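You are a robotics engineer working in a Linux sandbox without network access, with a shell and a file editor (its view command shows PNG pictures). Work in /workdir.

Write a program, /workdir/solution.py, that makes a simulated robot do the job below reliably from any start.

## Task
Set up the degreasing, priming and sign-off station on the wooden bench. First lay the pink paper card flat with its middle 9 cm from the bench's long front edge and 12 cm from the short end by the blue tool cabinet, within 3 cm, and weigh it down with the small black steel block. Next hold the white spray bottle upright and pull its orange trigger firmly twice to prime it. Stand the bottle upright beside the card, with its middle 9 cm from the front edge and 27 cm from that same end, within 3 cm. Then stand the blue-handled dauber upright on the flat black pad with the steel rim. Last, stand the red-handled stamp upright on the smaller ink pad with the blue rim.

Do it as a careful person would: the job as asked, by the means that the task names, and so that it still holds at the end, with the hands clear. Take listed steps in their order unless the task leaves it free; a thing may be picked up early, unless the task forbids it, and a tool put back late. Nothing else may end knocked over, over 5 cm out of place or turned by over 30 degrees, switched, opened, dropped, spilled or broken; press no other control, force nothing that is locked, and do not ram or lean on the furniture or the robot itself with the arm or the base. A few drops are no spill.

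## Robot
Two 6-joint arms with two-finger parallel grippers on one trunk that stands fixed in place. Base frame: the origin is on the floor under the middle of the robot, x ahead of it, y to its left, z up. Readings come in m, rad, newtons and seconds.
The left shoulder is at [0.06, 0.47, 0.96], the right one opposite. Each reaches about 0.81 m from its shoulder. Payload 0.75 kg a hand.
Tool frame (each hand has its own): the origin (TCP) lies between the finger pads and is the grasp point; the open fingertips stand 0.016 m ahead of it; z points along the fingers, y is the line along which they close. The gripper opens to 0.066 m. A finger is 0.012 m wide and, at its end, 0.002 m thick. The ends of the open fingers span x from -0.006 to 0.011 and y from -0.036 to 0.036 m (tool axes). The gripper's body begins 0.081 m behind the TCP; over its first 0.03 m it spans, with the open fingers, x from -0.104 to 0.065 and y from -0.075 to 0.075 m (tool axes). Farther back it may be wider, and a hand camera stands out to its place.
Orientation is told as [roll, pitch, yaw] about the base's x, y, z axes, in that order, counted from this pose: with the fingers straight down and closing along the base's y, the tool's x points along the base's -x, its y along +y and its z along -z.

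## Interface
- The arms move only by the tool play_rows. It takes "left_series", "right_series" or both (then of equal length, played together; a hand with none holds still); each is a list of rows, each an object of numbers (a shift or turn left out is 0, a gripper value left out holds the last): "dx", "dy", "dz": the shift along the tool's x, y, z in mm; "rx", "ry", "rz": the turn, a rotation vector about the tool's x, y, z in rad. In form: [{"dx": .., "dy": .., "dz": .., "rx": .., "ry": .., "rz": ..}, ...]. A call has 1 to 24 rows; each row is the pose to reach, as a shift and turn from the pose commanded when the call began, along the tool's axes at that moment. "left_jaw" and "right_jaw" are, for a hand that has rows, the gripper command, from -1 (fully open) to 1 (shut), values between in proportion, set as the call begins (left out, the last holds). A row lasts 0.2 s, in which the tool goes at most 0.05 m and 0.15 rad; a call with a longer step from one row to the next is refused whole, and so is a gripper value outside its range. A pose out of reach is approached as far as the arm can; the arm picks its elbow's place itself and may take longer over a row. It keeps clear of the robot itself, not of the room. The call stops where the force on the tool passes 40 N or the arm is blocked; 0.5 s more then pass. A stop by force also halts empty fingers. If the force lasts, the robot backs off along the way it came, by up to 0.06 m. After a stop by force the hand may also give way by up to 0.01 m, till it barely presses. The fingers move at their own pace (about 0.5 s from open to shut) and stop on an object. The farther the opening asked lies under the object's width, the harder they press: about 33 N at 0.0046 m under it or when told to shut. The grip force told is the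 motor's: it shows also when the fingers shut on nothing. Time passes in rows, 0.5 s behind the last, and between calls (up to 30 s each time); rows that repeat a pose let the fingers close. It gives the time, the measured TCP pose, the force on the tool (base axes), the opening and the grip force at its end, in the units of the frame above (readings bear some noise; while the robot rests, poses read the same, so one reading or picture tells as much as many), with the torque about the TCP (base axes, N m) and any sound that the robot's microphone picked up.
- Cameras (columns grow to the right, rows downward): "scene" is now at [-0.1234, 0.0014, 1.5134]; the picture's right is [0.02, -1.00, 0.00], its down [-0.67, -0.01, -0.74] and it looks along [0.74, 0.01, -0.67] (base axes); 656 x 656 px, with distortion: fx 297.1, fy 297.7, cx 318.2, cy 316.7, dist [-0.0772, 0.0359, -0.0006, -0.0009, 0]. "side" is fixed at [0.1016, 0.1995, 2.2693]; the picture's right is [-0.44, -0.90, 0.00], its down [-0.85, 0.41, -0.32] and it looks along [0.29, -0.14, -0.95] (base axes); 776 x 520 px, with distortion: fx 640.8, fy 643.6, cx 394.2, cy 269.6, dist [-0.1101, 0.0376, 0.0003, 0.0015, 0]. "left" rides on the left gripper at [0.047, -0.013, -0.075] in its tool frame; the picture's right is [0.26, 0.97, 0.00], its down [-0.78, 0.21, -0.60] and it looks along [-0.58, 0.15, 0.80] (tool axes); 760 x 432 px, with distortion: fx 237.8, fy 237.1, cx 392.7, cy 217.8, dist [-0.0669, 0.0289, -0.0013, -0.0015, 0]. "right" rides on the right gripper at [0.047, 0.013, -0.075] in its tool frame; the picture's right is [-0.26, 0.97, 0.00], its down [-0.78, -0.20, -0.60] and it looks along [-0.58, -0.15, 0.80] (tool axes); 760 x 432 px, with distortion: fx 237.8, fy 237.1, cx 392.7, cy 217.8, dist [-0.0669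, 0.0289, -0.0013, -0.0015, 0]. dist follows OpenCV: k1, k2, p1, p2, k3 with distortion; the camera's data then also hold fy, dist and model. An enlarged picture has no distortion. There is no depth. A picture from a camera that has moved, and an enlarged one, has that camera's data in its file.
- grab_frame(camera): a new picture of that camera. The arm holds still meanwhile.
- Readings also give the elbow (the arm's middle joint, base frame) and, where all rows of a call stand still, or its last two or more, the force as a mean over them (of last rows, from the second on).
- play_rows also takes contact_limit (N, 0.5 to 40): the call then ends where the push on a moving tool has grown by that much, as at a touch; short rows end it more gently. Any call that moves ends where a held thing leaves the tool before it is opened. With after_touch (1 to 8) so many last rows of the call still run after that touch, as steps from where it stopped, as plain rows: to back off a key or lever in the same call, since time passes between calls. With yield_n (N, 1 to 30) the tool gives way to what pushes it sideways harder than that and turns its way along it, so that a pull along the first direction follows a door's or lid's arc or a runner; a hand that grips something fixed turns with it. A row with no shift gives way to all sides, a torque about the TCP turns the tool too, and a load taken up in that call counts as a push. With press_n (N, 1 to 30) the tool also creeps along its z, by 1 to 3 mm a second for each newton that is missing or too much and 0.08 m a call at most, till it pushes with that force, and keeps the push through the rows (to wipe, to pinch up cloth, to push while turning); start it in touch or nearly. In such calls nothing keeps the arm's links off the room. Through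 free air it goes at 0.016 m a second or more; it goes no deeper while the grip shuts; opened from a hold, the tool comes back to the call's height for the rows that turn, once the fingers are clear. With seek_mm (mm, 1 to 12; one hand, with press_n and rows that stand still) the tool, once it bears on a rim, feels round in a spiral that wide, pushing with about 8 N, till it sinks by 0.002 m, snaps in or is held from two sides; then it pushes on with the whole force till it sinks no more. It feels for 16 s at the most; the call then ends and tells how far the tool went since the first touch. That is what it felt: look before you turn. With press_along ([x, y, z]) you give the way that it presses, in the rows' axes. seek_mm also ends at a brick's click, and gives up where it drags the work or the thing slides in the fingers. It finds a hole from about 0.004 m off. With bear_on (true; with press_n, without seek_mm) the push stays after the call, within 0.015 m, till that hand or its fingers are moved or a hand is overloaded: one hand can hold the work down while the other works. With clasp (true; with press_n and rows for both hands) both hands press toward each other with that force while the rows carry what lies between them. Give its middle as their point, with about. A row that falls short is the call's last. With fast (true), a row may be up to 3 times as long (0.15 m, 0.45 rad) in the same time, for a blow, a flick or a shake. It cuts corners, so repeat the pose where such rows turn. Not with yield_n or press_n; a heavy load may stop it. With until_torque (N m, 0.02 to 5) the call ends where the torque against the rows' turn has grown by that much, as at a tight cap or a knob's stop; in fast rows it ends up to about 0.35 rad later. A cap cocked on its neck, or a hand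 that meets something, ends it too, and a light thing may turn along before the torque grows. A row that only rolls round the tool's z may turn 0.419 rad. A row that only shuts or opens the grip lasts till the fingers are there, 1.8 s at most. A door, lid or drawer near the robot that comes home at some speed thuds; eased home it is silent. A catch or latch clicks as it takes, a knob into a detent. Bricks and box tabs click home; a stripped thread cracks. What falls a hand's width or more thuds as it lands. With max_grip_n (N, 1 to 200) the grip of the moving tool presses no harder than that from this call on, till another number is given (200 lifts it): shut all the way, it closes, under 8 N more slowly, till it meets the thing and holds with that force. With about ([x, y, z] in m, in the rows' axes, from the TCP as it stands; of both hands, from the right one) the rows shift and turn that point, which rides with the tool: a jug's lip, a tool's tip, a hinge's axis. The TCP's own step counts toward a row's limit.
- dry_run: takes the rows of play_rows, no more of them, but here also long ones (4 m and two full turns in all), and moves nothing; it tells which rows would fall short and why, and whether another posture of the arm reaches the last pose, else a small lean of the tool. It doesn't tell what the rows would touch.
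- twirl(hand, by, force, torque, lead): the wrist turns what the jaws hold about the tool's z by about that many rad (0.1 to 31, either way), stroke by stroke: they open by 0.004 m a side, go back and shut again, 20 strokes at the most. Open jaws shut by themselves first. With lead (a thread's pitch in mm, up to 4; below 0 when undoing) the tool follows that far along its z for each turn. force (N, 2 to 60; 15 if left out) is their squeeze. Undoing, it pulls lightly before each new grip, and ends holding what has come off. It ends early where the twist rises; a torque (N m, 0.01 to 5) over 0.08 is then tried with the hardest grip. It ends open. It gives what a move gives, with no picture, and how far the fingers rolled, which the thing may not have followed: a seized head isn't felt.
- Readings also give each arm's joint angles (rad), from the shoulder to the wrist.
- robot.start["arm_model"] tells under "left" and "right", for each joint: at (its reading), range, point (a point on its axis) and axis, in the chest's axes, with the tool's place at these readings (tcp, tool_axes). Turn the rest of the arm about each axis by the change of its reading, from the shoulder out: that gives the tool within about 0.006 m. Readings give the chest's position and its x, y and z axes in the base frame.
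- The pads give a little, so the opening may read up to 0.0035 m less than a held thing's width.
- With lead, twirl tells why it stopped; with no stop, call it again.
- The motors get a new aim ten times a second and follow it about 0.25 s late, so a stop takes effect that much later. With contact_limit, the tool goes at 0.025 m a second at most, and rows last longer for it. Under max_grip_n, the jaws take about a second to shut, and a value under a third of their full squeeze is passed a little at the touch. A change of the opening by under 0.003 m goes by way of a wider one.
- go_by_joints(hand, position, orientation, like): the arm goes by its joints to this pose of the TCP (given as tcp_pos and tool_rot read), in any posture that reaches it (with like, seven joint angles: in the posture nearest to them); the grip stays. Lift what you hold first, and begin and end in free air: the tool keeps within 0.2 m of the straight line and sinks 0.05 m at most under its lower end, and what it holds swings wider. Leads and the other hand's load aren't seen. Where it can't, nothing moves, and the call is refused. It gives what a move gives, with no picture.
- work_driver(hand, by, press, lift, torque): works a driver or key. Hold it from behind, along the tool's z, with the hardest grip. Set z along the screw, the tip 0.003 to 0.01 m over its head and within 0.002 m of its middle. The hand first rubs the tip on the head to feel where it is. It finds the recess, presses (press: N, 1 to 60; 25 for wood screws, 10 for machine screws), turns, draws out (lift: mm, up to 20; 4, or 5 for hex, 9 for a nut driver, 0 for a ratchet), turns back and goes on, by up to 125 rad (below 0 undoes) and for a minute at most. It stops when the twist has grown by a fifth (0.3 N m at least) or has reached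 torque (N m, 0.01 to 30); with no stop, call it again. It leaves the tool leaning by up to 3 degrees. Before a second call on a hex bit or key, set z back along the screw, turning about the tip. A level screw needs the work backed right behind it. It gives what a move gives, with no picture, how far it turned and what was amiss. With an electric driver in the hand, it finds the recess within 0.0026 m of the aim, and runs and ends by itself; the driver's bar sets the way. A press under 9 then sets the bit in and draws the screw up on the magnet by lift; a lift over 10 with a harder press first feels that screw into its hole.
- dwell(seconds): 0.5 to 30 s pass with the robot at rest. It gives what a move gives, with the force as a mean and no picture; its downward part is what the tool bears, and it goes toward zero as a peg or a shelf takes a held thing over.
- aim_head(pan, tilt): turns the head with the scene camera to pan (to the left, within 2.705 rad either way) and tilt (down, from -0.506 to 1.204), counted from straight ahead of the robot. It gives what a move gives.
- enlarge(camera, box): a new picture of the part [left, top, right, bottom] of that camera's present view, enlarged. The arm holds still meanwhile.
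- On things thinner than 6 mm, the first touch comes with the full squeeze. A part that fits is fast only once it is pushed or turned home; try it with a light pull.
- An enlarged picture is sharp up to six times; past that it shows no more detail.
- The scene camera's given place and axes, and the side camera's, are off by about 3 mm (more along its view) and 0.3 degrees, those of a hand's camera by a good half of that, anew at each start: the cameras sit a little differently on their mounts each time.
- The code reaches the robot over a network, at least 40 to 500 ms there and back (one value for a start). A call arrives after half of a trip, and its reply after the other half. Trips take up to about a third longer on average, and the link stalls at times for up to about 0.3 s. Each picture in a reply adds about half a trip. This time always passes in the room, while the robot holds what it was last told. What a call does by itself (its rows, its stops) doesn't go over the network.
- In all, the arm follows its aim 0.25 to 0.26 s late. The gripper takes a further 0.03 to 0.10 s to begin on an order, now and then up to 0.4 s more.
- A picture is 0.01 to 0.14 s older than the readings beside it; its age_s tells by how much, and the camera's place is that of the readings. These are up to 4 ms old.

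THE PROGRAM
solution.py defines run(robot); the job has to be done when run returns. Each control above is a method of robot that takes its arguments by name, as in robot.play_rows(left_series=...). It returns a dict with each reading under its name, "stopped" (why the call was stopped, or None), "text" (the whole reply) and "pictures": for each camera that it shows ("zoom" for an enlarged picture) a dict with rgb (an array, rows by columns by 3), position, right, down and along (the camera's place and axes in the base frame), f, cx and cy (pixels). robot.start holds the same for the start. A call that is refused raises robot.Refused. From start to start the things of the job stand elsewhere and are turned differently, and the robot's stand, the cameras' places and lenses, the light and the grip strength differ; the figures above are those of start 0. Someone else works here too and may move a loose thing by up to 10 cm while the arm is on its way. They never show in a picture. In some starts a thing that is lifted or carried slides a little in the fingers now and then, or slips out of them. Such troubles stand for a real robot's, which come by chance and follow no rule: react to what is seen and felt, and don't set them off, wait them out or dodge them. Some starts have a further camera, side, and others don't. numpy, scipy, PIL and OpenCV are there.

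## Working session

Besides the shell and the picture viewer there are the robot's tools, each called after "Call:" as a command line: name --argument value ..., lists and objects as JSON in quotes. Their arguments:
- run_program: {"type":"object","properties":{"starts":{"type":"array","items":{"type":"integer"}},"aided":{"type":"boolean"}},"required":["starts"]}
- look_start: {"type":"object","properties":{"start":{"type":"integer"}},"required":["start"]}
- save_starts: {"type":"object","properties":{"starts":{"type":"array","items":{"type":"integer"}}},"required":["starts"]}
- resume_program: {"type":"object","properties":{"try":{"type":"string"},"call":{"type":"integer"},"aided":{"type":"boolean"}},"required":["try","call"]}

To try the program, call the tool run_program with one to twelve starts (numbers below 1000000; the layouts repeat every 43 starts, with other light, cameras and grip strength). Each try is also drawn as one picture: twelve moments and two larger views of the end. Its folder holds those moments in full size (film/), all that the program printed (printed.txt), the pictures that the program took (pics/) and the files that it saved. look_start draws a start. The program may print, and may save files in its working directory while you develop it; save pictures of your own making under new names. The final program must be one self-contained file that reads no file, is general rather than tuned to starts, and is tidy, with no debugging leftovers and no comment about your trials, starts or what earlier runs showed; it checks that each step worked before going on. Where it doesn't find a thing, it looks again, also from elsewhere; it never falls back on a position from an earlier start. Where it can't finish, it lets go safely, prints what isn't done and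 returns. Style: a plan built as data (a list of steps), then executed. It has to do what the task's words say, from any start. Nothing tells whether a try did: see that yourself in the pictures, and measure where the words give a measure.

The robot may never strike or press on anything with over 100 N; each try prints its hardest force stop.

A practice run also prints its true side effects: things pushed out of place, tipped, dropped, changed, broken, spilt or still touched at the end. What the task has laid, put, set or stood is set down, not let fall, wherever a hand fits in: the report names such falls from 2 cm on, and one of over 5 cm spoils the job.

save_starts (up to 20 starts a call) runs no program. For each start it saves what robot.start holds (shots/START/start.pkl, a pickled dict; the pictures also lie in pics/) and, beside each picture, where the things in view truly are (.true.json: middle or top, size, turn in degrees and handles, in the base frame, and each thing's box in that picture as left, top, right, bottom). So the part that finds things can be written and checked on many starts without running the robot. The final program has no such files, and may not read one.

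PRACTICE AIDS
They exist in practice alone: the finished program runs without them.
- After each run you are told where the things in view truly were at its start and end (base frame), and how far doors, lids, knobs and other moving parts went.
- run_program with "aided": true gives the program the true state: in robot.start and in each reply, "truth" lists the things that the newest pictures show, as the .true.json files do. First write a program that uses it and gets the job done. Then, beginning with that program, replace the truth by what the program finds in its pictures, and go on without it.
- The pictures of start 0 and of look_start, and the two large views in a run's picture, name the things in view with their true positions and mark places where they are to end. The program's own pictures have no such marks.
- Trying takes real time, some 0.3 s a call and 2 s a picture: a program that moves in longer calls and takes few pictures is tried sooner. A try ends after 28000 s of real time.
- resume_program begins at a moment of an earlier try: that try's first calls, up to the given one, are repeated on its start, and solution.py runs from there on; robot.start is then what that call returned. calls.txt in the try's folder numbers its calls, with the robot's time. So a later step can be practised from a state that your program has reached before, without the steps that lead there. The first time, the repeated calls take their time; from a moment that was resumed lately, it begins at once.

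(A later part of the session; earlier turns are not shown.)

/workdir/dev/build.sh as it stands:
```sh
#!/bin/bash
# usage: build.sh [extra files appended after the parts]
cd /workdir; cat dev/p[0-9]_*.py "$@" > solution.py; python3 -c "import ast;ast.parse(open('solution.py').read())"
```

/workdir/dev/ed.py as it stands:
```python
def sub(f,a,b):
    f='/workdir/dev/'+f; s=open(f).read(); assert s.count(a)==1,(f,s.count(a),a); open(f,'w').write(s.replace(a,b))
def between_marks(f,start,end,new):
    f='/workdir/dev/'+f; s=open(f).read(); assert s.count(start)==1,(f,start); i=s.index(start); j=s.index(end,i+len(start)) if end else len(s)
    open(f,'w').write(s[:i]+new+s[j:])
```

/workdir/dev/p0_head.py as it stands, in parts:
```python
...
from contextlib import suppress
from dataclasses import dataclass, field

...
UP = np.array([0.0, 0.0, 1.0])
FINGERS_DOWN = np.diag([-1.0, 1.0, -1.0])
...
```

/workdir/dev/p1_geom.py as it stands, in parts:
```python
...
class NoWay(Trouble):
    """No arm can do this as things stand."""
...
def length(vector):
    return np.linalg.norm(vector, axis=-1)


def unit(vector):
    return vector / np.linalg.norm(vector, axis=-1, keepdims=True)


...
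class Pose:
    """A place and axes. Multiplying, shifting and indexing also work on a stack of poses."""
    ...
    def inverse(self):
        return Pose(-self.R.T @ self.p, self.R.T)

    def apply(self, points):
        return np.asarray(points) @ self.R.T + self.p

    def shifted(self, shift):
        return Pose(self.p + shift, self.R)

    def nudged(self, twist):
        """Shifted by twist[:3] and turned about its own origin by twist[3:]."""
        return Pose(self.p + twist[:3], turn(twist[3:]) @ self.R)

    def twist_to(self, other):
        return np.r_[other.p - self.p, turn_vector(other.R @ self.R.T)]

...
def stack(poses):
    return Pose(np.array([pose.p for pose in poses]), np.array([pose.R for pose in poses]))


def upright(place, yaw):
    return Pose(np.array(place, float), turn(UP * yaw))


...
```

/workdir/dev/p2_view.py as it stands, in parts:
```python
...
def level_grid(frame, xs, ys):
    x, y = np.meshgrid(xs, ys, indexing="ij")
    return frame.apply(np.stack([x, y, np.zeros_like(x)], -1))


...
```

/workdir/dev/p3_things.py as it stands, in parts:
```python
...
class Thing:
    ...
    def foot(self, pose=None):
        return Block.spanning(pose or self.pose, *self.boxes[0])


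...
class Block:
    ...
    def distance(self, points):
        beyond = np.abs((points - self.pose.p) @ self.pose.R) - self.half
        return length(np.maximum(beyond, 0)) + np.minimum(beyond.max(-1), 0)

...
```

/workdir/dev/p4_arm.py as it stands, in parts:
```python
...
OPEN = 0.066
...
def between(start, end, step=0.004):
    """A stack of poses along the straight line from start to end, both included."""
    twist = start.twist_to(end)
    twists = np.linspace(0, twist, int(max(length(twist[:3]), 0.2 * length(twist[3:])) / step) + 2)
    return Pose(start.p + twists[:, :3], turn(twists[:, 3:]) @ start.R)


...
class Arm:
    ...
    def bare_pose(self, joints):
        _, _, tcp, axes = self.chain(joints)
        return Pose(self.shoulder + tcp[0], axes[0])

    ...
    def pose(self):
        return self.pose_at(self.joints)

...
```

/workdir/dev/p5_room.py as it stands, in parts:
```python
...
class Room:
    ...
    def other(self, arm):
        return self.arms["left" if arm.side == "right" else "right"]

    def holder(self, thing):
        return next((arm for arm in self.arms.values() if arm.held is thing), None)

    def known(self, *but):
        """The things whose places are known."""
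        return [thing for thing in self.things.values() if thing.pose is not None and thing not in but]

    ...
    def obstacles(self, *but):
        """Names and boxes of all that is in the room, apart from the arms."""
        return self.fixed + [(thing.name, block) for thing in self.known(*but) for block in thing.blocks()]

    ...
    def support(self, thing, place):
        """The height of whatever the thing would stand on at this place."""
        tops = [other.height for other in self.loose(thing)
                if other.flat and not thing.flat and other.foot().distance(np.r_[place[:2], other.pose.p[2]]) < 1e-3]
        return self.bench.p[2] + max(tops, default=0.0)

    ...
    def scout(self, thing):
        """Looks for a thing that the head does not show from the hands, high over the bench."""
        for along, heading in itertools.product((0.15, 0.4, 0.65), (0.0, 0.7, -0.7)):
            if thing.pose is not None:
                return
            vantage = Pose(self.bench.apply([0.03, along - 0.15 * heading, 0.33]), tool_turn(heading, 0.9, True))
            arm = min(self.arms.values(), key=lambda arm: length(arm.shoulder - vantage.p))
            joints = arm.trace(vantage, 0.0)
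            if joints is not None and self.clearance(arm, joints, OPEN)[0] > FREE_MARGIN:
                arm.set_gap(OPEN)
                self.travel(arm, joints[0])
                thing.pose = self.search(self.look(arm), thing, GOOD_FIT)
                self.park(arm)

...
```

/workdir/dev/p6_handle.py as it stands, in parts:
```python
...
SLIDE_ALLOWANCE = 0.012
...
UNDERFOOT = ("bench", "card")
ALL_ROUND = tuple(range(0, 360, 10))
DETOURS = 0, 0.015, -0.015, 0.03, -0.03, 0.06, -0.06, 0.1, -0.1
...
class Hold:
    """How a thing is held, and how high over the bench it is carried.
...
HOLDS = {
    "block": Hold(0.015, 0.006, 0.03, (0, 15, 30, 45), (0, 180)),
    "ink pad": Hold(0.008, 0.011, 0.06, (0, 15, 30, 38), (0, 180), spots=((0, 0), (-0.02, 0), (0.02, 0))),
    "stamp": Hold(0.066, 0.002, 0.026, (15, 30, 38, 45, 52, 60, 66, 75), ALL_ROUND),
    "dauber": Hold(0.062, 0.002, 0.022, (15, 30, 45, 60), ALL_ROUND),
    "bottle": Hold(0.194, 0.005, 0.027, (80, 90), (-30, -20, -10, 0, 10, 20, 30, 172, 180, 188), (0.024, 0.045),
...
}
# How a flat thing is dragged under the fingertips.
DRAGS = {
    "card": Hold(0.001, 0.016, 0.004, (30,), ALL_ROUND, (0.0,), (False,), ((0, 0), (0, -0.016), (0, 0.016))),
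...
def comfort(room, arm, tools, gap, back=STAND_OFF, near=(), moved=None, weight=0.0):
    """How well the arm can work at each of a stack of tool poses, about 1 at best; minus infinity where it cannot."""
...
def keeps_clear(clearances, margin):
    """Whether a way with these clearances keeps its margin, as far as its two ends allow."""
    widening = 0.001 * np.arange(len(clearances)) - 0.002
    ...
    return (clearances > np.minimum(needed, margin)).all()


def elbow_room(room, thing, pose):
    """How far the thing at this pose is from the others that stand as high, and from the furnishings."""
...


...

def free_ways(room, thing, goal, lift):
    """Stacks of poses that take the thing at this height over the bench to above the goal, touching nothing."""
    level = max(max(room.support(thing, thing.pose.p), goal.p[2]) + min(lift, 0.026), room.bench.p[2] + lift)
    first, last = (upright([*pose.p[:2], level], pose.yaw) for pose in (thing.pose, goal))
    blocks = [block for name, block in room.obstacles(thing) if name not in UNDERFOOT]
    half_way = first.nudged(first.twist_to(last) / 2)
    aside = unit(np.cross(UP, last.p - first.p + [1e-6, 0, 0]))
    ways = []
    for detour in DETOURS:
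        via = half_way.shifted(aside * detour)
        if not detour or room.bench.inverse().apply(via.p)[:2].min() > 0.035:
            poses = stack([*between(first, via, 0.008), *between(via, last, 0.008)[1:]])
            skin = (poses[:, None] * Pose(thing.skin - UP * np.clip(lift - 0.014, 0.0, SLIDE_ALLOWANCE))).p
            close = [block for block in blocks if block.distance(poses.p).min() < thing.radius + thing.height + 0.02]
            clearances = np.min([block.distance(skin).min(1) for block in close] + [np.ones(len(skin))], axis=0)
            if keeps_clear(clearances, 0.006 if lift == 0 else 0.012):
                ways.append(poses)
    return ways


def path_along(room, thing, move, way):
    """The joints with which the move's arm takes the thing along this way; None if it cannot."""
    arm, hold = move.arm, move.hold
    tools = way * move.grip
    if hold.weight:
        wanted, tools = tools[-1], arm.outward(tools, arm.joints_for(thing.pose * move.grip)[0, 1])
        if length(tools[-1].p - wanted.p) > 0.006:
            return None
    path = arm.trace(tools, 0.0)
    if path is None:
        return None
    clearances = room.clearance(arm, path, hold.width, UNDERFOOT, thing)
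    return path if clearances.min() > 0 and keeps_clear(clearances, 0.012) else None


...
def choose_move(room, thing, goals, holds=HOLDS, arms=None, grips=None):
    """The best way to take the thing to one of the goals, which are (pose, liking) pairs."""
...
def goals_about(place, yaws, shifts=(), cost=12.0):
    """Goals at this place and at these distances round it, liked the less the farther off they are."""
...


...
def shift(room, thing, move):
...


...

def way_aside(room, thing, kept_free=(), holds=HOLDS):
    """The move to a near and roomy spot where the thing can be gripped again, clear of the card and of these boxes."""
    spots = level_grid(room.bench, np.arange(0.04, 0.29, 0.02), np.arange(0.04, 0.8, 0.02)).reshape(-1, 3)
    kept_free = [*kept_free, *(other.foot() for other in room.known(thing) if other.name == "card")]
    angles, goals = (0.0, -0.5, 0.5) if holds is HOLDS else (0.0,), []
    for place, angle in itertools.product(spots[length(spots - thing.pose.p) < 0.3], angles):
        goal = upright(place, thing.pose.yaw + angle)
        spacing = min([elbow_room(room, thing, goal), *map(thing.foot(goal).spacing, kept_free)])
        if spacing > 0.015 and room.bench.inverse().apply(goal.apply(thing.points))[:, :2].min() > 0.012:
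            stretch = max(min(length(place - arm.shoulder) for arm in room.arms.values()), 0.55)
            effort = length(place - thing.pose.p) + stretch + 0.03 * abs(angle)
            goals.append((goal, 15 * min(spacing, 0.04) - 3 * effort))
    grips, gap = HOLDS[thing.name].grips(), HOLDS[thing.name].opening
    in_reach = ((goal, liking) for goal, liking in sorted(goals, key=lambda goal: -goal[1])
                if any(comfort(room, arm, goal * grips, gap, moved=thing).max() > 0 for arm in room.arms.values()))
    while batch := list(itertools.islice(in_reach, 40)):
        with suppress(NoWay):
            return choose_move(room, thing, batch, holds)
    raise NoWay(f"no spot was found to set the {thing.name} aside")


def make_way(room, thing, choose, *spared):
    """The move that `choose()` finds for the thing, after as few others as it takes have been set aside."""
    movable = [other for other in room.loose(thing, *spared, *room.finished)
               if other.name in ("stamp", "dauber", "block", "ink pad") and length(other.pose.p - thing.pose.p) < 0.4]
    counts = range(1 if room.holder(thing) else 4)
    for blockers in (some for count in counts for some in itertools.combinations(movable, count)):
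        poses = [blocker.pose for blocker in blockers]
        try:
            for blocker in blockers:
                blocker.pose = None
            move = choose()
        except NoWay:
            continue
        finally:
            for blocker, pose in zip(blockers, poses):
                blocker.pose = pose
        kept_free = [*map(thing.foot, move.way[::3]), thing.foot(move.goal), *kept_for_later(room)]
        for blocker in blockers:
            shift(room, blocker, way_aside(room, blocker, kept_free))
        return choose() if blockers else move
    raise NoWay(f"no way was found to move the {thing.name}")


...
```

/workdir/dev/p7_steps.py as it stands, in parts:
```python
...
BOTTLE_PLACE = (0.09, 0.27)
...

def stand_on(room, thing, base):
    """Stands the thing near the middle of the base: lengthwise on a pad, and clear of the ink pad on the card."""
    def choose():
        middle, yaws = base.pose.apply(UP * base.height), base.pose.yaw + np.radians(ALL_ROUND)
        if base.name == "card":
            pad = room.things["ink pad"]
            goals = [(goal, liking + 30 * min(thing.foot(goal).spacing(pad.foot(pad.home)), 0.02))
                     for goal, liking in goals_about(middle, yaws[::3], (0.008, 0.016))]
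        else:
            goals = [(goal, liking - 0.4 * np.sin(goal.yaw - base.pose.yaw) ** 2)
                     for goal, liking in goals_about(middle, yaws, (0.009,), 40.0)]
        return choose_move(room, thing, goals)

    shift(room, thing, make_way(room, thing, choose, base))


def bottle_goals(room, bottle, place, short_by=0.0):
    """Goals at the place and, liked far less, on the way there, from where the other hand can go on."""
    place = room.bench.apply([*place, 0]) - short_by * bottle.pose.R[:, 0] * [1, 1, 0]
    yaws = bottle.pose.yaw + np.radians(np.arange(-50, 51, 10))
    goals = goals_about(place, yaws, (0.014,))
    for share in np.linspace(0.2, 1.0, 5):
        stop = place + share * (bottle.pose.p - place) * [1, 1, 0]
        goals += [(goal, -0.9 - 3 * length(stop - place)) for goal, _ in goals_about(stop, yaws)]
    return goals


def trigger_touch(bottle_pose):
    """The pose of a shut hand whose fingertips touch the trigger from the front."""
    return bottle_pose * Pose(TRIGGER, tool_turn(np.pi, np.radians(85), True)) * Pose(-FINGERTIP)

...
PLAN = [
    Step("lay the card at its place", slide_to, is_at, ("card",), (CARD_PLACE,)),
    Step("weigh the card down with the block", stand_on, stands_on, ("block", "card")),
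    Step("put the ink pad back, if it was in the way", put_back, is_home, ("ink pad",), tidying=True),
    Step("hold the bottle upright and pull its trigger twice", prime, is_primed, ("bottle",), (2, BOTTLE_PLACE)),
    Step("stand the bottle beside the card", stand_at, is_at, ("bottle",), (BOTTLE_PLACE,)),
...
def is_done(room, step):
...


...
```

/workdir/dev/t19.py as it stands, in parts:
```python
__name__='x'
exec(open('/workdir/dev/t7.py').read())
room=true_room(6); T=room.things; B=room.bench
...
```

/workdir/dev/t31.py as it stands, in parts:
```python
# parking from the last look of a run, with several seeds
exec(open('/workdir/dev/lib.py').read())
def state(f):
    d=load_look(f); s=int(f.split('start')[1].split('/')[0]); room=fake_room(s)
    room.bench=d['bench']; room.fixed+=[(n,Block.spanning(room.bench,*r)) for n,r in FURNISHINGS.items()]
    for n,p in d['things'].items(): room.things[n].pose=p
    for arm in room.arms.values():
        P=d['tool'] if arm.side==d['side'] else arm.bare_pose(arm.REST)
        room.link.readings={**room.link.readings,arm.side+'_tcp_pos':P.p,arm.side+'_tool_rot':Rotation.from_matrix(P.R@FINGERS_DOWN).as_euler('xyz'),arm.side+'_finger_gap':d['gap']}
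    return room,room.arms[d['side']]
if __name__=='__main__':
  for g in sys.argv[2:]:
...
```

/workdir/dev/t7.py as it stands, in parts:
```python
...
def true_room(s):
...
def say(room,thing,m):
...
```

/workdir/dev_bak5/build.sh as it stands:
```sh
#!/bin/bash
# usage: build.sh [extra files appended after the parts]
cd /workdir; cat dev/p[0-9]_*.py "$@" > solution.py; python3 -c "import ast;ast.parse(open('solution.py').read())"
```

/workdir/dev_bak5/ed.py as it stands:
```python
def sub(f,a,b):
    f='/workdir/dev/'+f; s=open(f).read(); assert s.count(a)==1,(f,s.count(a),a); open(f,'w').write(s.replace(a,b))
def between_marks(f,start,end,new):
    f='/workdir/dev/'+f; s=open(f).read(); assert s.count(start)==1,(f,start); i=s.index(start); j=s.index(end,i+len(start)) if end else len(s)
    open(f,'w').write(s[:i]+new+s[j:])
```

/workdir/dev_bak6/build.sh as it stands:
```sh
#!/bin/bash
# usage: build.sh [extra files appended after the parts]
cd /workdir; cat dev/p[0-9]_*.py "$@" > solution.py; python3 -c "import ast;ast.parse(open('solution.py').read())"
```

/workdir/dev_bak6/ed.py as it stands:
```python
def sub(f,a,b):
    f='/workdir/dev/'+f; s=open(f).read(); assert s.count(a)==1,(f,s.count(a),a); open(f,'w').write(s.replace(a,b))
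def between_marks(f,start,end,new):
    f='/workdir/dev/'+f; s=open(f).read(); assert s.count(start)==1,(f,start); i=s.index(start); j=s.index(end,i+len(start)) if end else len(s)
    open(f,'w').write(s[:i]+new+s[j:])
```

```bash
cd /workdir; grep -E "STEP|DONE|choose|TROUBLE|search|gone" runs/030_start150/trace.txt | cut -c1-200
```

```text
[7] STEP lay the card at its place
[7] choose card NONE [] 0.0
[7] choose card NONE ['stamp'] 0.0
[7] choose card right head 110 tilt 30 top False turn 0 goal [ 90. 137.   0.] lift 0.0 0.4
[7] choose ink pad right head 7 tilt 30 top True turn 0 goal [240. 260.   0.] lift 26.0 0.3
[34] choose card right head 110 tilt 30 top False turn 0 goal [ 90. 137.   0.] lift 0.0 0.4
[52] DONE True {'card': [90.0, 133.0]}
[52] STEP weigh the card down with the block
[52] choose block right head -14 tilt 30 top True turn 12 goal [ 90.1 149.3   1. ] lift 26.0 0.8
[72] DONE True {'card': [90.0, 133.0], 'block': [92.0, 149.0]}
[72] STEP put the ink pad back, if it was in the way
[72] choose ink pad NONE [] 5.2
[72] choose ink pad right head 6 tilt 30 top True turn -9 goal [73.8 62.4  0. ] lift 26.0 0.3
[72] choose stamp right head 47 tilt 52 top True turn 29 goal [180. 360.   0.] lift 26.0 0.5
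[98] choose ink pad right head 6 tilt 38 top True turn -9 goal [73.8 62.4  0. ] lift 26.0 0.5
[126] DONE True {'ink pad': [79.0, 64.0]}
[126] STEP hold the bottle upright and pull its trigger twice
[126] choose bottle left head -88 tilt 90 top True turn 10 goal [ 89.7 278.    0. ] lift 24.0 0.6
[164] DONE True {'bottle': [86.0, 278.0]}
[164] STEP stand the bottle beside the card
[168] DONE True {'bottle': [86.0, 282.0]}
[168] STEP stand the dauber on the primer pad
[168] choose dauber left head 58 tilt 45 top True turn -28 goal [125.8 669.5  19. ] lift 26.0 1.3
[189] DONE True {'dauber': [128.0, 669.0], 'primer pad': [126.0, 670.0]}
[189] STEP stand the stamp on the ink pad
[189] choose stamp NONE [] 0.4
[189] TROUBLE no way was found to move the stamp
[195] STEP stand the stamp on the ink pad
[195] choose stamp NONE [] 0.5
[195] TROUBLE no way was found to move the stamp
[199] STEP stand the stamp on the ink pad
[199] choose stamp NONE [] 0.4
[199] TROUBLE no way was found to move the stamp
[203] STEP stand the stamp on the ink pad
[203] choose stamp NONE [] 0.4
[203] TROUBLE no way was found to move the stamp
[203] TROUBLE there were too many setbacks
```

View /workdir/runs/030_start150/film.png

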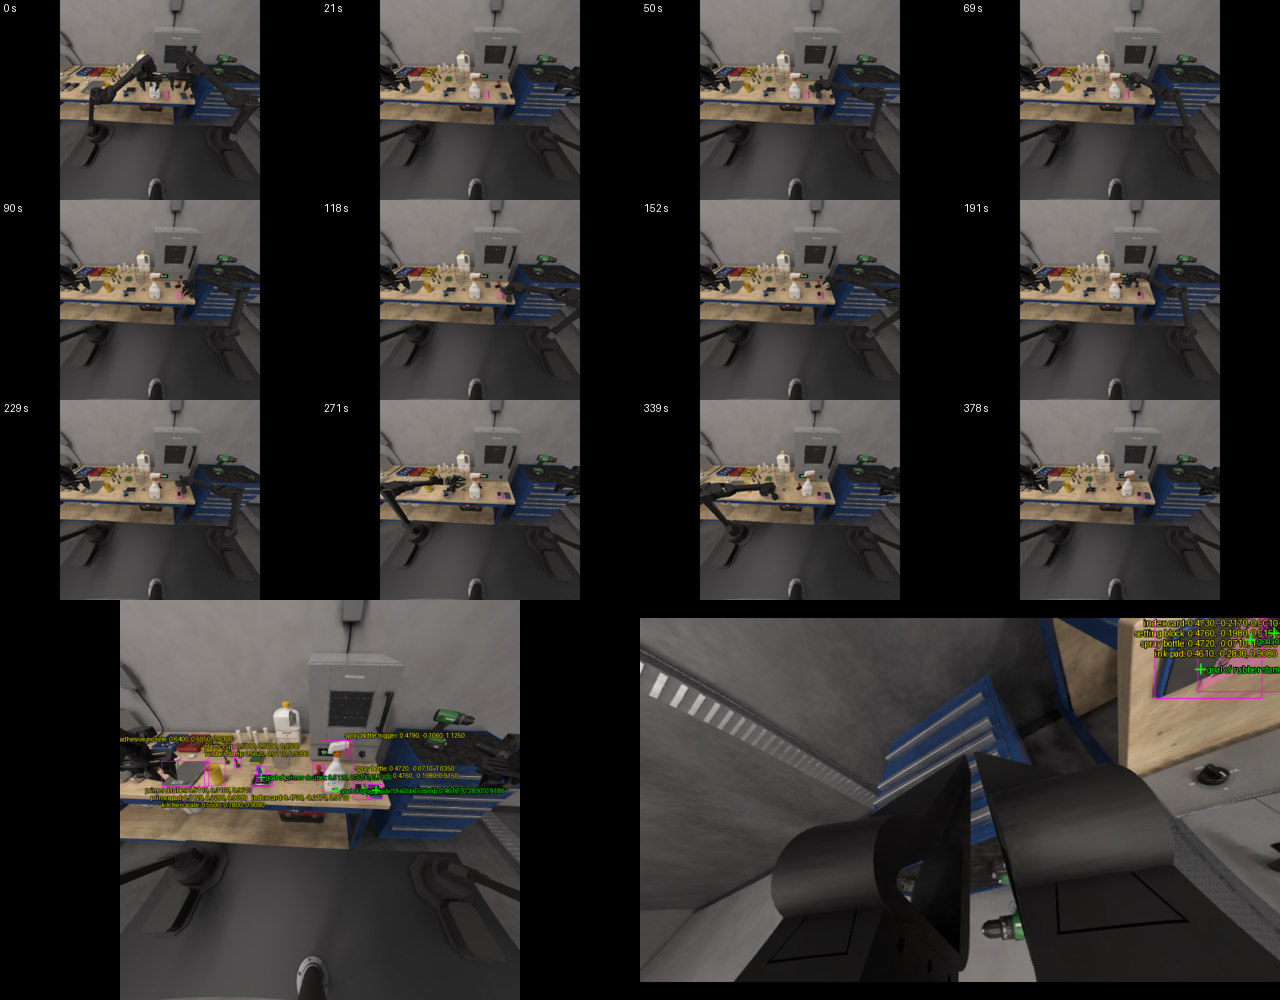

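```bash
cd /workdir; python3 - <<'EOF'
exec(open('/workdir/dev/ed.py').read())
between_marks('p6_handle.py','def way_aside(','def make_way(','''def way_aside(room, thing, kept_free=(), holds=HOLDS, toward=None):
    """The move to a near and roomy spot where the thing can be gripped again, clear of the card and of these boxes.

    With `toward`, the spot is as near to that place as can be, and within reach of the arm that is nearest to there.
    """
    spots = level_grid(room.bench, np.arange(0.04, 0.29, 0.02), np.arange(0.04, 0.8, 0.02)).reshape(-1, 3)
    kept_free = [*kept_free, *(other.foot() for other in room.known(thing) if other.name == "card")]
    near, takers = (thing.pose.p, room.arms.values()) if toward is None else (toward, [room.nearest_arm(toward)])
    angles, goals = (0.0, -0.5, 0.5) if holds is HOLDS else (0.0,), []
    for place, angle in itertools.product(spots[length(spots - thing.pose.p) < 0.3], angles):
        goal = upright(place, thing.pose.yaw + angle)
        spacing = min([elbow_room(room, thing, goal), *map(thing.foot(goal).spacing, kept_free)])
        if spacing > 0.015 and room.bench.inverse().apply(goal.apply(thing.points))[:, :2].min() > 0.012:
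            stretch = max(length(place - room.nearest_arm(place).shoulder), 0.55)
            effort = length(place - near) + stretch + 0.03 * abs(angle)
            goals.append((goal, 15 * min(spacing, 0.04) - 3 * effort))
    grips, gap = HOLDS[thing.name].grips(), HOLDS[thing.name].opening
    in_reach = ((goal, liking) for goal, liking in sorted(goals, key=lambda goal: -goal[1])
                if any(comfort(room, arm, goal * grips, gap, moved=thing).max() > 0 for arm in takers))
    while batch := list(itertools.islice(in_reach, 40)):
        with suppress(NoWay):
            return choose_move(room, thing, batch, holds)
    raise NoWay(f"no spot was found to set the {thing.name} aside")


''')
sub('p5_room.py','''    def holder(self, thing):
''','''    def nearest_arm(self, place):
        return min(self.arms.values(), key=lambda arm: length(arm.shoulder - place))

    def holder(self, thing):
''')
sub('p5_room.py','''            arm = min(self.arms.values(), key=lambda arm: length(arm.shoulder - vantage.p))
''','''            arm = self.nearest_arm(vantage.p)
''')
sub('p7_steps.py','''    shift(room, thing, make_way(room, thing, choose, base))
''','''    try:
        move = make_way(room, thing, choose, base)
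    except NoWay:
        shift(room, thing, way_aside(room, thing, toward=base.pose.p))
        move = make_way(room, thing, choose, base)
    shift(room, thing, move)
''')
sub('p7_steps.py','''    """Stands the thing near the middle of the base: lengthwise on a pad, and clear of the ink pad on the card."""
''','''    """Stands the thing near the middle of the base: lengthwise on a pad, and clear of the ink pad on the card.

    If no arm can take it all the way, it is set down in between and gripped anew.
    """
''')
EOF
cat > /tmp/c.py <<'EOF'
src=open('/workdir/dev/t7.py').read().split("if __name__")[0]; exec(src)
src=open('/workdir/dev/t31.py').read().split("if __name__")[0].replace("exec(open('/workdir/dev/lib.py').read())",""); exec(src)
room,arm=state('/workdir/runs/030_start150/look189.pkl')
P=arm.bare_pose(arm.REST)
room.link.readings={**room.link.readings,arm.side+'_tcp_pos':P.p,arm.side+'_tool_rot':Rotation.from_matrix(P.R@FINGERS_DOWN).as_euler('xyz')}
room.finished=[room.things[n] for n in('card','block','ink pad','bottle','dauber')]
out=[];t=time.time()
try: stand_on(room,room.things['stamp'],room.things['ink pad'])
except Trouble as e: print(e)
print(out,time.time()-t)
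EOF
ls runs/030_start150/look18*; python3 /tmp/c.py
```

```text
runs/030_start150/look180.pkl
runs/030_start150/look182.pkl
runs/030_start150/look184.pkl
runs/030_start150/look189.pkl
no way was found to move the stamp
['stam l h-72 t45T (40,400)'] 14.680301427841187
```

```bash
cd /workdir; cat > /tmp/d.py <<'EOF'
exec(open('/tmp/c.py').read().split("out=[];t=")[0])
th,base=room.things['stamp'],room.things['ink pad']; p0=th.pose
print({n:room.bench.inverse().apply(t.pose.p).round(3) for n,t in room.things.items()}, np.degrees(p0.yaw))
def choose():
    middle, yaws = base.pose.apply(UP * base.height), base.pose.yaw + np.radians(ALL_ROUND)
    return choose_move(room,th,[(g,l) for g,l in goals_about(middle,yaws)])
grips=HOLDS['stamp'].grips()
ys=np.arange(0.2,0.48,0.02); print('     ',*[f'{y*100:4.0f}' for y in ys])
for x in np.arange(0.28,0.03,-0.02):
    row=[]
    for y in ys:
        g=upright(room.bench.apply([x,y,0]),p0.yaw); th.pose=p0
        if elbow_room(room,th,g)<0.012: row.append('  . '); continue
        s=''
        try: m=choose_move(room,th,[(upright(g.p,p0.yaw+a),0) for a in(0,-.5,.5)]); s+=m.arm.side[0]
        except NoWay: s+='-'
        s+='R' if comfort(room,room.arms['right'],g*grips,HOLDS['stamp'].opening,moved=th).max()>0 else '-'
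        th.pose=g
        try: m=choose(); s+='>'
        except NoWay: s+='-'
        row.append(s+' ')
    print(f'{x*100:5.0f}',*row,flush=True)
EOF
python3 /tmp/d.py
```

```text
{'card': array([0.09 , 0.133, 0.   ]), 'bottle': array([0.086, 0.282, 0.   ]), 'stamp': array([0.179, 0.361, 0.   ]), 'dauber': array([0.128, 0.668, 0.019]), 'ink pad': array([0.079, 0.064, 0.   ]), 'primer pad': array([0.126, 0.669, 0.   ]), 'block': array([0.092, 0.149, 0.001])} 138.15069213153203
        20   22   24   26   28   30   32   34   36   38   40   42   44   46
   28 -R>  -R>  -R>  -R>  -R>  -R>  ---  ---  ---  ---  ---  ---  ---  --- 
   26 -R>  -R>  -R>  -R>  -R>  -R-  ---  ---  l--  l--  ---  ---  ---  --- 
   24 -R>  -R>  -R>  -R>  -R>  -R-  l--  l--  l--  l--  l--  ---  ---  --- 
   22 -R>  -R>  -R>  -R>  ---  ---  l--  l--  l--  l--  l--  l--  ---  --- 
   20 -R>  -R>  -R>  -R>  -R>  ---  l--  l--  l--  l--  l--  l--  l--  l-- 
   18 -R>  -R>  -R>  -R>  ---  ---  l--  l--  l--  l--  l--  l--  l--  l-- 
   16 -R>    .    .    .  ---  ---  l--  l--  l--  l--  l--  l--  l--  l-- 
   14   .    .    .    .    .    .    .    .  l--  l--  l--  l--  l--  l-- 
   12   .    .    .    .    .    .    .    .    .  l--  l--  l--  l--  l-- 
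   10   .    .    .    .    .    .    .    .    .    .  lR-  lR-  lR-  lR- 
    8   .    .    .    .    .    .    .    .    .    .  lR-  lR-  lR-  lR- 
    6   .    .    .    .    .    .    .    .    .  lR-  lR-  lR-  lR-  lR- 
    4 -R-    .    .    .    .    .    .    .    .  lR-  lR-  lR-  lR-  lR- 
```

```bash
cd /workdir; python3 - <<'EOF'
exec(open('/workdir/dev/ed.py').read())
sub('p0_head.py','from dataclasses import dataclass, field','from dataclasses import dataclass, field, replace')
sub('p6_handle.py','''# How a flat thing is dragged under the fingertips.
''','''# The same holds, for carrying a thing over the others where there is no way between them.
OVERHEAD = {name: replace(hold, lifts=(0.12, 0.31)) for name, hold in HOLDS.items()}
# How a flat thing is dragged under the fingertips.
''')
between_marks('p6_handle.py','def free_ways(','def path_along(','''def free_ways(room, thing, goal, lift):
    """Stacks of poses that take the thing at this height over the bench to above the goal, touching nothing."""
    level = max(max(room.support(thing, thing.pose.p), goal.p[2]) + min(lift, 0.026), room.bench.p[2] + min(lift, 0.05))
    first, last = (upright([*pose.p[:2], level], pose.yaw) for pose in (thing.pose, goal))
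    blocks = [block for name, block in room.obstacles(thing) if name not in UNDERFOOT]
    half_way = first.nudged(first.twist_to(last) / 2)
    aside = unit(np.cross(UP, last.p - first.p + [1e-6, 0, 0]))
    ways = []
    for detour in DETOURS:
        via = half_way.shifted(aside * detour)
        if not detour or room.bench.inverse().apply(via.p)[:2].min() > 0.035:
            stops = [first, via, last]
            if lift > 0.05:
                stops = [first, *(stop.shifted(UP * (lift - 0.05)) for stop in stops), last]
            poses = stack([first, *(pose for a, b in zip(stops, stops[1:]) for pose in between(a, b, 0.008)[1:])])
            skin = (poses[:, None] * Pose(thing.skin - UP * np.clip(lift - 0.014, 0.0, SLIDE_ALLOWANCE))).p
            close = [block for block in blocks if block.distance(poses.p).min() < thing.radius + thing.height + 0.02]
            clearances = np.min([block.distance(skin).min(1) for block in close] + [np.ones(len(skin))], axis=0)
            if keeps_clear(clearances, 0.006 if lift == 0 else 0.012):
                ways.append(poses)
    return ways


''')
between_marks('p7_steps.py','def stand_on(','def bottle_goals(','''def stand_on(room, thing, base):
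    """Stands the thing near the middle of the base: lengthwise on a pad, and clear of the ink pad on the card.

    If no arm can take it all the way, it is set down in between and gripped anew.
    """
    def choose(holds=HOLDS):
        middle, yaws = base.pose.apply(UP * base.height), base.pose.yaw + np.radians(ALL_ROUND)
        if base.name == "card":
            pad = room.things["ink pad"]
            goals = [(goal, liking + 30 * min(thing.foot(goal).spacing(pad.foot(pad.home)), 0.02))
                     for goal, liking in goals_about(middle, yaws[::3], (0.008, 0.016))]
        else:
            goals = [(goal, liking - 0.4 * np.sin(goal.yaw - base.pose.yaw) ** 2)
                     for goal, liking in goals_about(middle, yaws, (0.009,), 40.0)]
        return choose_move(room, thing, goals, holds)

    def low_or_overhead():
        with suppress(NoWay):
            return make_way(room, thing, choose, base)
        return choose(OVERHEAD)

    try:
        move = low_or_overhead()
    except NoWay:
        shift(room, thing, way_aside(room, thing, toward=base.pose.p))
        move = low_or_overhead()
    shift(room, thing, move)


''')
EOF
python3 /tmp/c.py; awk 'length>120' dev/p[0-9]_*.py
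```

```text
['stam l h-72 t45T (40,400)', 'stam r h40 t75T (70,64) L37 n111'] 17.39395046234131
```

```bash
cd /workdir; python3 - <<'EOF'
exec(open('/workdir/dev/ed.py').read())
sub('p6_handle.py','''            effort = length(place - near) + stretch + 0.03 * abs(angle)
''','''            cut_off = not thing.flat and toward is None and side_of_bottle(place) != side_of_bottle(near)
            effort = length(place - near) + stretch + 0.03 * abs(angle) + 0.25 * cut_off
''')
sub('p6_handle.py','''    spots = level_grid(room.bench, np.arange(0.04, 0.29, 0.02), np.arange(0.04, 0.8, 0.02)).reshape(-1, 3)
''','''    def side_of_bottle(place):
        return room.bench.inverse().apply(place)[1] > BOTTLE_PLACE[1]

    spots = level_grid(room.bench, np.arange(0.04, 0.29, 0.02), np.arange(0.04, 0.8, 0.02)).reshape(-1, 3)
''')
sub('p6_handle.py','''    With `toward`, the spot is as near to that place as can be, and within reach of the arm that is nearest to there.
''','''    A standing thing stays on its side of the bottle's place if it can, so that the bottle will not cut it off.
    With `toward`, the spot is as near to that place as can be, and within reach of the arm that is nearest to there.
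''')
EOF
cat > dev/t32.py <<'EOF'
# offline planning under jitter and co-worker moves
src=open('/workdir/dev/t7.py').read().split("if __name__")[0]; exec(src)
def jit(p,s=0.002,a=0.04): return upright(p.p+np.r_[rng.normal(size=2)*s,0],p.yaw+rng.normal()*a)
def shift(room,thing,m):
    say(room,thing,m); thing.home=thing.home or thing.first_seen; thing.pose=jit(m.goal)
def nudge(room,thing):
    for _ in range(50):
        d=rng.uniform(0.04,0.1); a=rng.uniform(0,2*np.pi); g=upright([*(thing.pose.p[:2]+d*np.array([np.cos(a),np.sin(a)])),0.9],thing.pose.yaw+rng.normal()*0.2)
        pts=room.bench.inverse().apply(g.apply(thing.points))
        if pts[:,:2].min()>0.005 and pts[:,0].max()<0.325 and elbow_room(room,thing,g)>0.005 and all(thing.foot(g).spacing(o.foot())>0.005 for o in room.known(thing)):
            thing.pose=g; out.append(f'<{thing.name} to {(room.bench.inverse().apply(g.p)[:2]*1000).round()}>'); return
def trial(s,seed,coworker):
    global rng,out
    rng=np.random.default_rng(1000*seed+s); room=true_room(s); out=[]; t0=time.time(); bad=False
    for t in room.things.values(): t.pose=t.first_seen=jit(t.pose)
    when=rng.choice([0,1,3,5,6]) if coworker else -1
    for n,step in enumerate(PLAN):
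        things=[room.things[k] for k in step.names]
        if n==when: nudge(room,things[rng.integers(len(things))] if n>=5 else things[0])
        fails=0
        for _ in range(7):
            if is_done(room,step) or fails>1: break
            try: step.do(room,*things,*step.details)
            except Planned: room.pulls=2*(step.do is prime or room.pulls>0)
            except Trouble as e: out.append('TROUBLE '+str(e)); fails+=1; room.setbacks[str(e)]+=1
        if not is_done(room,step): out.append('NOT DONE '+step.names[0]); bad=True
        room.finished.append(things[0])
    print('BAD' if bad else 'ok ',s,seed,f'{time.time()-t0:.0f}s',' | '.join(out),flush=True)
    return room
def pick_up(room,thing,m): pass
if __name__=='__main__':
    seed,co=int(sys.argv[1]),int(sys.argv[2])
    for s in map(int,sys.argv[3:]) if len(sys.argv)>3 else range(43): trial(s,seed,co)
EOF
export OMP_NUM_THREADS=1 OPENBLAS_NUM_THREADS=1; (for k in 1 2; do python3 dev/t32.py $k 0; done > /tmp/s0.txt 2>&1 &) ; (for k in 3 4; do python3 dev/t32.py $k 1; done > /tmp/s1.txt 2>&1 &); sleep 560; grep -c ^ok /tmp/s0.txt /tmp/s1.txt; grep -v ^ok /tmp/s0.txt /tmp/s1.txt
```

```text
/tmp/s0.txt:64
/tmp/s1.txt:61
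/tmp/s1.txt:BAD 6 4 10s <card to [167. 266.]> | TROUBLE no spot was found to set the ink pad aside | TROUBLE no spot was found to set the ink pad aside | NOT DONE card | bloc r h-16 t30b (151,266) | bott l h-67 t90T (90,278) | daub l h75 t45T (95,585) | stam r h41 t45T (97,137)
```

```bash
sleep 240; grep -c ^ok /tmp/s0.txt /tmp/s1.txt; grep -v ^ok /tmp/s0.txt /tmp/s1.txt; grep -E " L[0-9]{2,3} n[0-9]|TROUBLE" /tmp/s0.txt /tmp/s1.txt | grep -v BAD | cut -c1-330; pgrep -f t32.py
```

```text
/tmp/s0.txt:86
/tmp/s1.txt:84
/tmp/s1.txt:BAD 6 4 10s <card to [167. 266.]> | TROUBLE no spot was found to set the ink pad aside | TROUBLE no spot was found to set the ink pad aside | NOT DONE card | bloc r h-16 t30b (151,266) | bott l h-67 t90T (90,278) | daub l h75 t45T (95,585) | stam r h41 t45T (97,137)
/tmp/s1.txt:BAD 19 4 59s card r h118 t30b (90,120) | bloc r h0 t0b (91,122) | bott l h-91 t90T (90,278) | <dauber to [252. 772.]> | TROUBLE no spot was found to set the dauber aside | TROUBLE no spot was found to set the dauber aside | NOT DONE dauber | stam r h-7 t52T (278,161)
/tmp/s0.txt:ok  21 1 40s ink  r h7 t30T (240,260) | card r h35 t30b (90,137) | bloc r h-9 t15T (91,153) | stam r h54 t52T (180,360) | ink  r h7 t38T (76,64) | bott l h-92 t90T (90,278) | daub l h57 t45T (131,667) | stam l h-68 t52T (40,400) | stam r h32 t75T (73,63) L37 n111
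/tmp/s0.txt:ok  21 2 70s ink  r h5 t30T (240,260) | card r h38 t30b (90,137) | bloc r h-10 t30T (89,152) | stam r h67 t52T (160,340) | ink  r h62 t30T (240,240) | ink  r h4 t38T (80,66) | bott l h-91 t90T (90,278) | daub l h57 t45T (132,669) | stam l h-85 t52T (40,400) | TROUBLE no way was found to move the stamp | stam r h34 t7
```

```bash
cd /workdir; cat > /tmp/e.py <<'EOF'
src=open('/workdir/dev/t32.py').read().rsplit("if __name__",1)[0]; exec(src)
HOLDS['ink pad'].lifts=(0.026,0.045,0.017,float(sys.argv[1]))
for seed in range(1,6): trial(21,seed,0)
EOF
export OMP_NUM_THREADS=1; python3 /tmp/e.py 0.056 & python3 /tmp/e.py 0.052 > /tmp/e2.txt; wait; cat /tmp/e2.txt; echo; cat /tmp/s0.txt /tmp/s1.txt | awk -F'|' 'NF>7' | cut -c1-330
```

```text
ok  21 1 12s ink  r h7 t30T (240,260) | card r h35 t30b (90,137) | bloc r h-9 t15T (91,153) | ink  r h7 t30T (76,64) L50 | bott l h-92 t90T (90,278) | daub l h57 t45T (131,667) | stam r h44 t45T (76,66)
ok  21 2 14s ink  r h5 t30T (240,260) | card r h38 t30b (90,137) | bloc r h-10 t30T (89,152) | ink  r h2 t38T (80,66) L50 | bott l h-91 t90T (90,278) | daub l h57 t45T (132,669) | stam r h47 t45T (77,68)
ok  21 3 8s ink  r h6 t15T (220,60) | card r h112 t30b (90,137) | bloc r h-13 t30T (92,155) | ink  r h-23 t15T (79,68) | bott l h-91 t90T (90,278) | daub l h59 t45T (132,671) | stam r h43 t45T (79,71)
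ok  21 4 6s ink  r h10 t15T (220,60) | card r h118 t30b (90,137) | bloc r h-12 t30T (90,158) | ink  r h-18 t30T (81,67) | bott l h-89 t90T (90,278) | daub l h58 t45T (133,668) | stam r h40 t45T (81,65)
ok  21 5 6s ink  r h13 t30T (220,60) | card r h33 t30b (90,137) | bloc r h-10 t30T (93,152) | ink  r h-17 t30T (78,64) | bott l h-90 t90T (90,278) | daub l h52 t45T (136,668) | stam r h39 t45T (78,64)
ok  21 1 12s ink  r h7 t30T (240,260) | card r h35 t30b (90,137) | bloc r h-9 t15T (91,153) | ink  r h7 t30T (76,64) L50 | bott l h-92 t90T (90,278) | daub l h57 t45T (131,667) | stam r h44 t45T (76,66)
ok  21 2 12s ink  r h5 t30T (240,260) | card r h38 t30b (90,137) | bloc r h-10 t30T (89,152) | ink  r h2 t38T (80,66) L50 | bott l h-91 t90T (90,278) | daub l h57 t45T (132,669) | stam r h47 t45T (77,68)
ok  21 3 7s ink  r h6 t15T (220,60) | card r h112 t30b (90,137) | bloc r h-13 t30T (92,155) | ink  r h-23 t15T (79,68) | bott l h-91 t90T (90,278) | daub l h59 t45T (132,671) | stam r h43 t45T (79,71)
ok  21 4 6s ink  r h10 t15T (220,60) | card r h118 t30b (90,137) | bloc r h-12 t30T (90,158) | ink  r h-18 t30T (81,67) | bott l h-89 t90T (90,278) | daub l h58 t45T (133,668) | stam r h40 t45T (81,65)
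ok  21 5 6s ink  r h13 t30T (220,60) | card r h33 t30b (90,137) | bloc r h-10 t30T (93,152) | ink  r h-17 t30T (78,64) | bott l h-90 t90T (90,278) | daub l h52 t45T (136,668) | stam r h39 t45T (78,64)

ok  21 1 40s ink  r h7 t30T (240,260) | card r h35 t30b (90,137) | bloc r h-9 t15T (91,153) | stam r h54 t52T (180,360) | ink  r h7 t38T (76,64) | bott l h-92 t90T (90,278) | daub l h57 t45T (131,667) | stam l h-68 t52T (40,400) | stam r h32 t75T (73,63) L37 n111
ok  21 2 70s ink  r h5 t30T (240,260) | card r h38 t30b (90,137) | bloc r h-10 t30T (89,152) | stam r h67 t52T (160,340) | ink  r h62 t30T (240,240) | ink  r h4 t38T (80,66) | bott l h-91 t90T (90,278) | daub l h57 t45T (132,669) | stam l h-85 t52T (40,400) | TROUBLE no way was found to move the stamp | stam r h34 t75T (80,65) L
ok  4 3 6s ink  r h103 t30T (200,180) | card r h7 t30b (73,120) | bloc r h0 t0b (56,122) | ink  r h77 t38T (157,114) | bott l h-67 t90T (90,278) | <dauber to [ 78. 680.]> | daub l h27 t60T (130,575) | stam r h32 t52T (155,112)
ok  5 3 7s ink  r h72 t30T (220,200) | card r h9 t30b (73,120) | bloc r h0 t0b (58,126) | ink  r h44 t30T (161,115) | bott l h-69 t90T (80,288) | daub l h4 t45T (108,610) | <stamp to [230.  36.]> | stam r h37 t45T (162,117)
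ok  6 3 8s ink  r h40 t30b (220,200) | card r h21 t30b (90,103) | bloc r h0 t0b (100,93) | ink  r h15 t30T (100,174) | bott l h-89 t90T (90,278) | daub l h74 t45T (93,586) | <ink pad to [ 64. 186.]> | stam r h50 t52T (64,186)
ok  8 3 15s stam r h-17 t52T (220,80) | card r h75 t30b (90,120) | bloc r h0 t0b (88,125) | bott l h-66 t90T (43,374) | bott r h83 t90T (90,270) | daub l h-69 t45T (97,604) | <stamp to [279. 111.]> | stam r h17 t60T (252,217)
ok  9 3 16s stam r h-27 t30T (200,160) | card r h-20 t30b (84,126) | bloc r h0 t0b (85,126) | <bottle to [118. 368.]> | bott l h-71 t90T (118,368) | bott l h-78 t90T (80,280) | daub l h60 t45T (72,588) | stam r h43 t45T (177,44)
ok  12 3 8s ink  r h-6 t15b (200,240) | card r h-10 t30b (73,120) | bloc r h-74 t15T (75,121) | ink  r h-6 t15b (202,163) | <bottle to [ 73. 289.]> | bott l h-72 t90T (79,288) | daub l h13 t45T (127,511) | stam r h32 t45T (204,164)
ok  13 3 14s stam r h-38 t52T (220,60) | card r h31 t30b (90,120) | bloc r h59 t30T (88,122) | bott l h-70 t90T (85,341) | bott r h85 t90T (90,270) | <primer pad to [ 96. 665.]> | daub l h60 t45T (96,665) | stam r h17 t45T (284,261)
ok  21 3 7s ink  r h6 t15T (220,60) | card r h112 t30b (90,137) | bloc r h-13 t30T (92,154) | ink  r h-21 t30T (79,68) | bott l h-91 t90T (90,278) | daub l h59 t45T (132,671) | <stamp to [208. 197.]> | stam r h57 t45T (82,69)
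ok  31 3 12s stam r h-21 t52T (200,60) | card r h8 t30b (90,120) | bloc r h32 t15T (89,123) | bott l h-84 t90T (51,330) | bott r h96 t90T (90,270) | daub l h37 t60T (113,531) | <stamp to [228. 104.]> | stam r h76 t60T (234,255)
ok  38 3 8s ink  r h16 t30T (240,200) | card r h29 t30b (84,126) | bloc r h-2 t30T (72,113) | ink  r h17 t38T (115,189) | bott l h-69 t90T (80,288) | daub l h-75 t45T (82,513) | <ink pad to [163. 266.]> | stam r h46 t60T (163,266)
ok  41 3 19s ink  r h13 t15b (220,200) | card r h3 t30b (90,103) | bloc r h0 t0b (92,85) | ink  r h41 t15b (93,167) | <bottle to [188. 288.]> | bott l h-67 t80T (149,284) | bott r h63 t90T (90,270) | daub l h28 t15T (95,566) | stam r h54 t30T (92,169)
ok  4 4 8s ink  r h100 t30T (220,80) | card r h29 t30b (73,120) | bloc r h0 t0b (58,120) | ink  r h72 t38T (159,113) | bott l h-66 t90T (89,278) | daub l h34 t60T (130,575) | <stamp to [236.  64.]> | stam r h46 t52T (157,116)
ok  5 4 10s ink  r h73 t30T (220,200) | card r h10 t30b (73,120) | bloc r h0 t0b (57,120) | ink  r h42 t30T (159,115) | bott l h-67 t90T (80,288) | daub l h9 t45T (107,612) | <ink pad to [203. 141.]> | stam r h36 t60T (203,141)
BAD 6 4 10s <card to [167. 266.]> | TROUBLE no spot was found to set the ink pad aside | TROUBLE no spot was found to set the ink pad aside | NOT DONE card | bloc r h-16 t30b (151,266) | bott l h-67 t90T (90,278) | daub l h75 t45T (95,585) | stam r h41 t45T (97,137)
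ok  8 4 12s <card to [134. 293.]> | stam r h-16 t52T (220,80) | card r h72 t30b (90,120) | bloc r h0 t0b (88,123) | bott l h-60 t90T (38,375) | bott r h88 t90T (90,270) | daub l h-71 t45T (92,605) | stam r h57 t60T (254,219)
ok  9 4 15s stam r h-52 t52T (200,180) | card r h-18 t30b (84,126) | bloc r h0 t0b (84,127) | <bottle to [ 91. 429.]> | bott l h-74 t90T (90,369) | bott r h99 t90T (90,270) | daub l h61 t30T (73,587) | stam r h53 t52T (179,44)
ok  12 4 9s <card to [ 86. 239.]> | ink  r h-3 t30T (240,240) | card r h47 t30b (73,120) | bloc r h-71 t15T (73,121) | ink  r h-1 t30T (202,160) | bott l h-68 t90T (90,292) | daub l h41 t45T (127,508) | stam r h39 t52T (203,158)
ok  13 4 15s <card to [154. 209.]> | stam r h80 t52T (220,60) | card r h-3 t30b (90,120) | bloc r h65 t15T (93,118) | bott l h-72 t90T (86,339) | bott r h81 t90T (90,270) | daub l h70 t30T (49,671) | stam r h21 t45T (283,255)
ok  18 4 14s card r h-21 t30b (90,120) | bloc r h-91 t30T (90,118) | bott l h-68 t90T (97,344) | bott l h-66 t90T (100,345) | bott r h85 t90T (90,270) | <primer pad to [162. 454.]> | daub l h-4 t45T (162,454) | stam r h-22 t45T (267,136)
BAD 19 4 59s card r h118 t30b (90,120) | bloc r h0 t0b (91,122) | bott l h-91 t90T (90,278) | <dauber to [252. 772.]> | TROUBLE no spot was found to set the dauber aside | TROUBLE no spot was found to set the dauber aside | NOT DONE dauber | stam r h-7 t52T (278,161)
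ok  21 4 8s ink  r h10 t15T (220,60) | card r h118 t30b (90,137) | bloc r h-12 t30T (95,152) | ink  r h-19 t15T (81,67) | bott l h-89 t90T (90,278) | daub l h58 t45T (133,668) | <ink pad to [173.  39.]> | stam r h40 t38T (173,39)
ok  31 4 14s <card to [135. 169.]> | stam r h-22 t52T (220,60) | card r h3 t30b (90,120) | bloc r h0 t0b (87,122) | bott l h-81 t90T (52,331) | bott r h87 t90T (90,270) | daub l h43 t60T (112,527) | stam r h56 t60T (237,253)
ok  38 4 9s ink  r h16 t30T (240,200) | card r h29 t30b (90,129) | bloc r h-2 t30T (91,113) | ink  r h16 t30T (113,191) | bott l h-68 t90T (80,288) | <dauber to [134. 707.]> | daub l h9 t30T (85,517) | stam r h35 t38T (114,189)
ok  41 4 12s ink  r h11 t15b (240,220) L45 | card r h11 t30b (90,103) | bloc r h0 t0b (87,88) | ink  r h39 t15b (88,172) | bott l h-91 t90T (90,278) | daub l h-84 t15T (92,567) | <stamp to [213.  40.]> | stam r h44 t45T (86,172)
```

```bash
cd /workdir; python3 - <<'EOF'
exec(open('/workdir/dev/ed.py').read())
sub('p6_handle.py','''    "ink pad": Hold(0.008, 0.011, 0.06, (0, 15, 30, 38), (0, 180), spots=((0, 0), (-0.02, 0), (0.02, 0))),
''','''    "ink pad": Hold(0.008, 0.011, 0.06, (0, 15, 30, 38), (0, 180), (0.026, 0.045, 0.017, 0.052),
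                    spots=((0, 0), (-0.02, 0), (0.02, 0))),
''')
EOF
cat > /tmp/f.py <<'EOF'
src=open('/workdir/dev/t32.py').read().rsplit("if __name__",1)[0]; exec(src)
_wa=way_aside
def way_aside(room,thing,kept_free=(),**k):
    print({n:(room.bench.inverse().apply(t.pose.p)[:2].round(3),round(np.degrees(t.pose.yaw))) for n,t in room.things.items()})
    grips=HOLDS[thing.name].grips()
    kf=[*kept_free,room.things['card'].foot()]
    for x in np.arange(0.28,0.03,-0.02):
        row=''
        for y in np.arange(0.04,0.5,0.02):
            best=''
            for a in (0,-.5,.5):
                g=upright(room.bench.apply([x,y,0]),thing.pose.yaw+a)
                if elbow_room(room,thing,g)<0.015: c='0'
                elif min(map(thing.foot(g).spacing,kf))<0.015: c='1'
                elif not any(comfort(room,arm,g*grips,OPEN,moved=thing).max()>0 for arm in room.arms.values()): c='2'
                else: c='3'
                best=max(best,c)
            row+={'0':'#','1':'k','2':'-','3':'o'}[best]+' '
        print(f'{x*100:3.0f}',row)
    raise SystemExit
trial(6,4,1)
EOF
python3 /tmp/f.py
```

```text
{'card': (array([0.167, 0.266]), -178), 'bottle': (array([0.118, 0.401]), -87), 'stamp': (array([0.231, 0.07 ]), -39), 'dauber': (array([0.115, 0.801]), -115), 'ink pad': (array([0.097, 0.137]), -137), 'primer pad': (array([0.095, 0.585]), 166), 'block': (array([0.113, 0.019]), 164)}
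 28 # # # # # # # # # # # # # # # # # # # - - - # 
 26 # # # # # # - k k k k k k k k k - - - - - - # 
 24 # # # # # # k k k k k k k k k k k - - - - - # 
 22 # # # # # # k k k k k k k k k k k - - - - - # 
 20 # # # # # # k k k k k k k k k k # # # # # # # 
 18 # # # # # k k k k k k k k k # # # # # # # # # 
 16 # # # # k k k k k k k k k k # # # # # # # # # 
 14 # # # k k k k k k k k k k k # # # # # # # # # 
 12 # # # k k k k k k k k k k # # # # # # # # # # 
 10 # # # k k k k k k k k k k # # # # # # # # # # 
  8 # # # k k k k k k k k k k # # # # # # # # # # 
  6 # # k k k k k k k k k k k # # # # # # # # # # 
  4 k k k k k k k k k k k k k k # # # # # # # o o 
```

```bash
cd /workdir; cat > dev/x7.py <<'EOF'

HOLDS["ink pad"].lifts = (0.026, 0.045, 0.017)
EOF
bash dev/build.sh dev/dbg.py dev/x7.py; tail -3 solution.py
```

```text
    except Exception: note(traceback.format_exc()); raise

HOLDS["ink pad"].lifts = (0.026, 0.045, 0.017)
```

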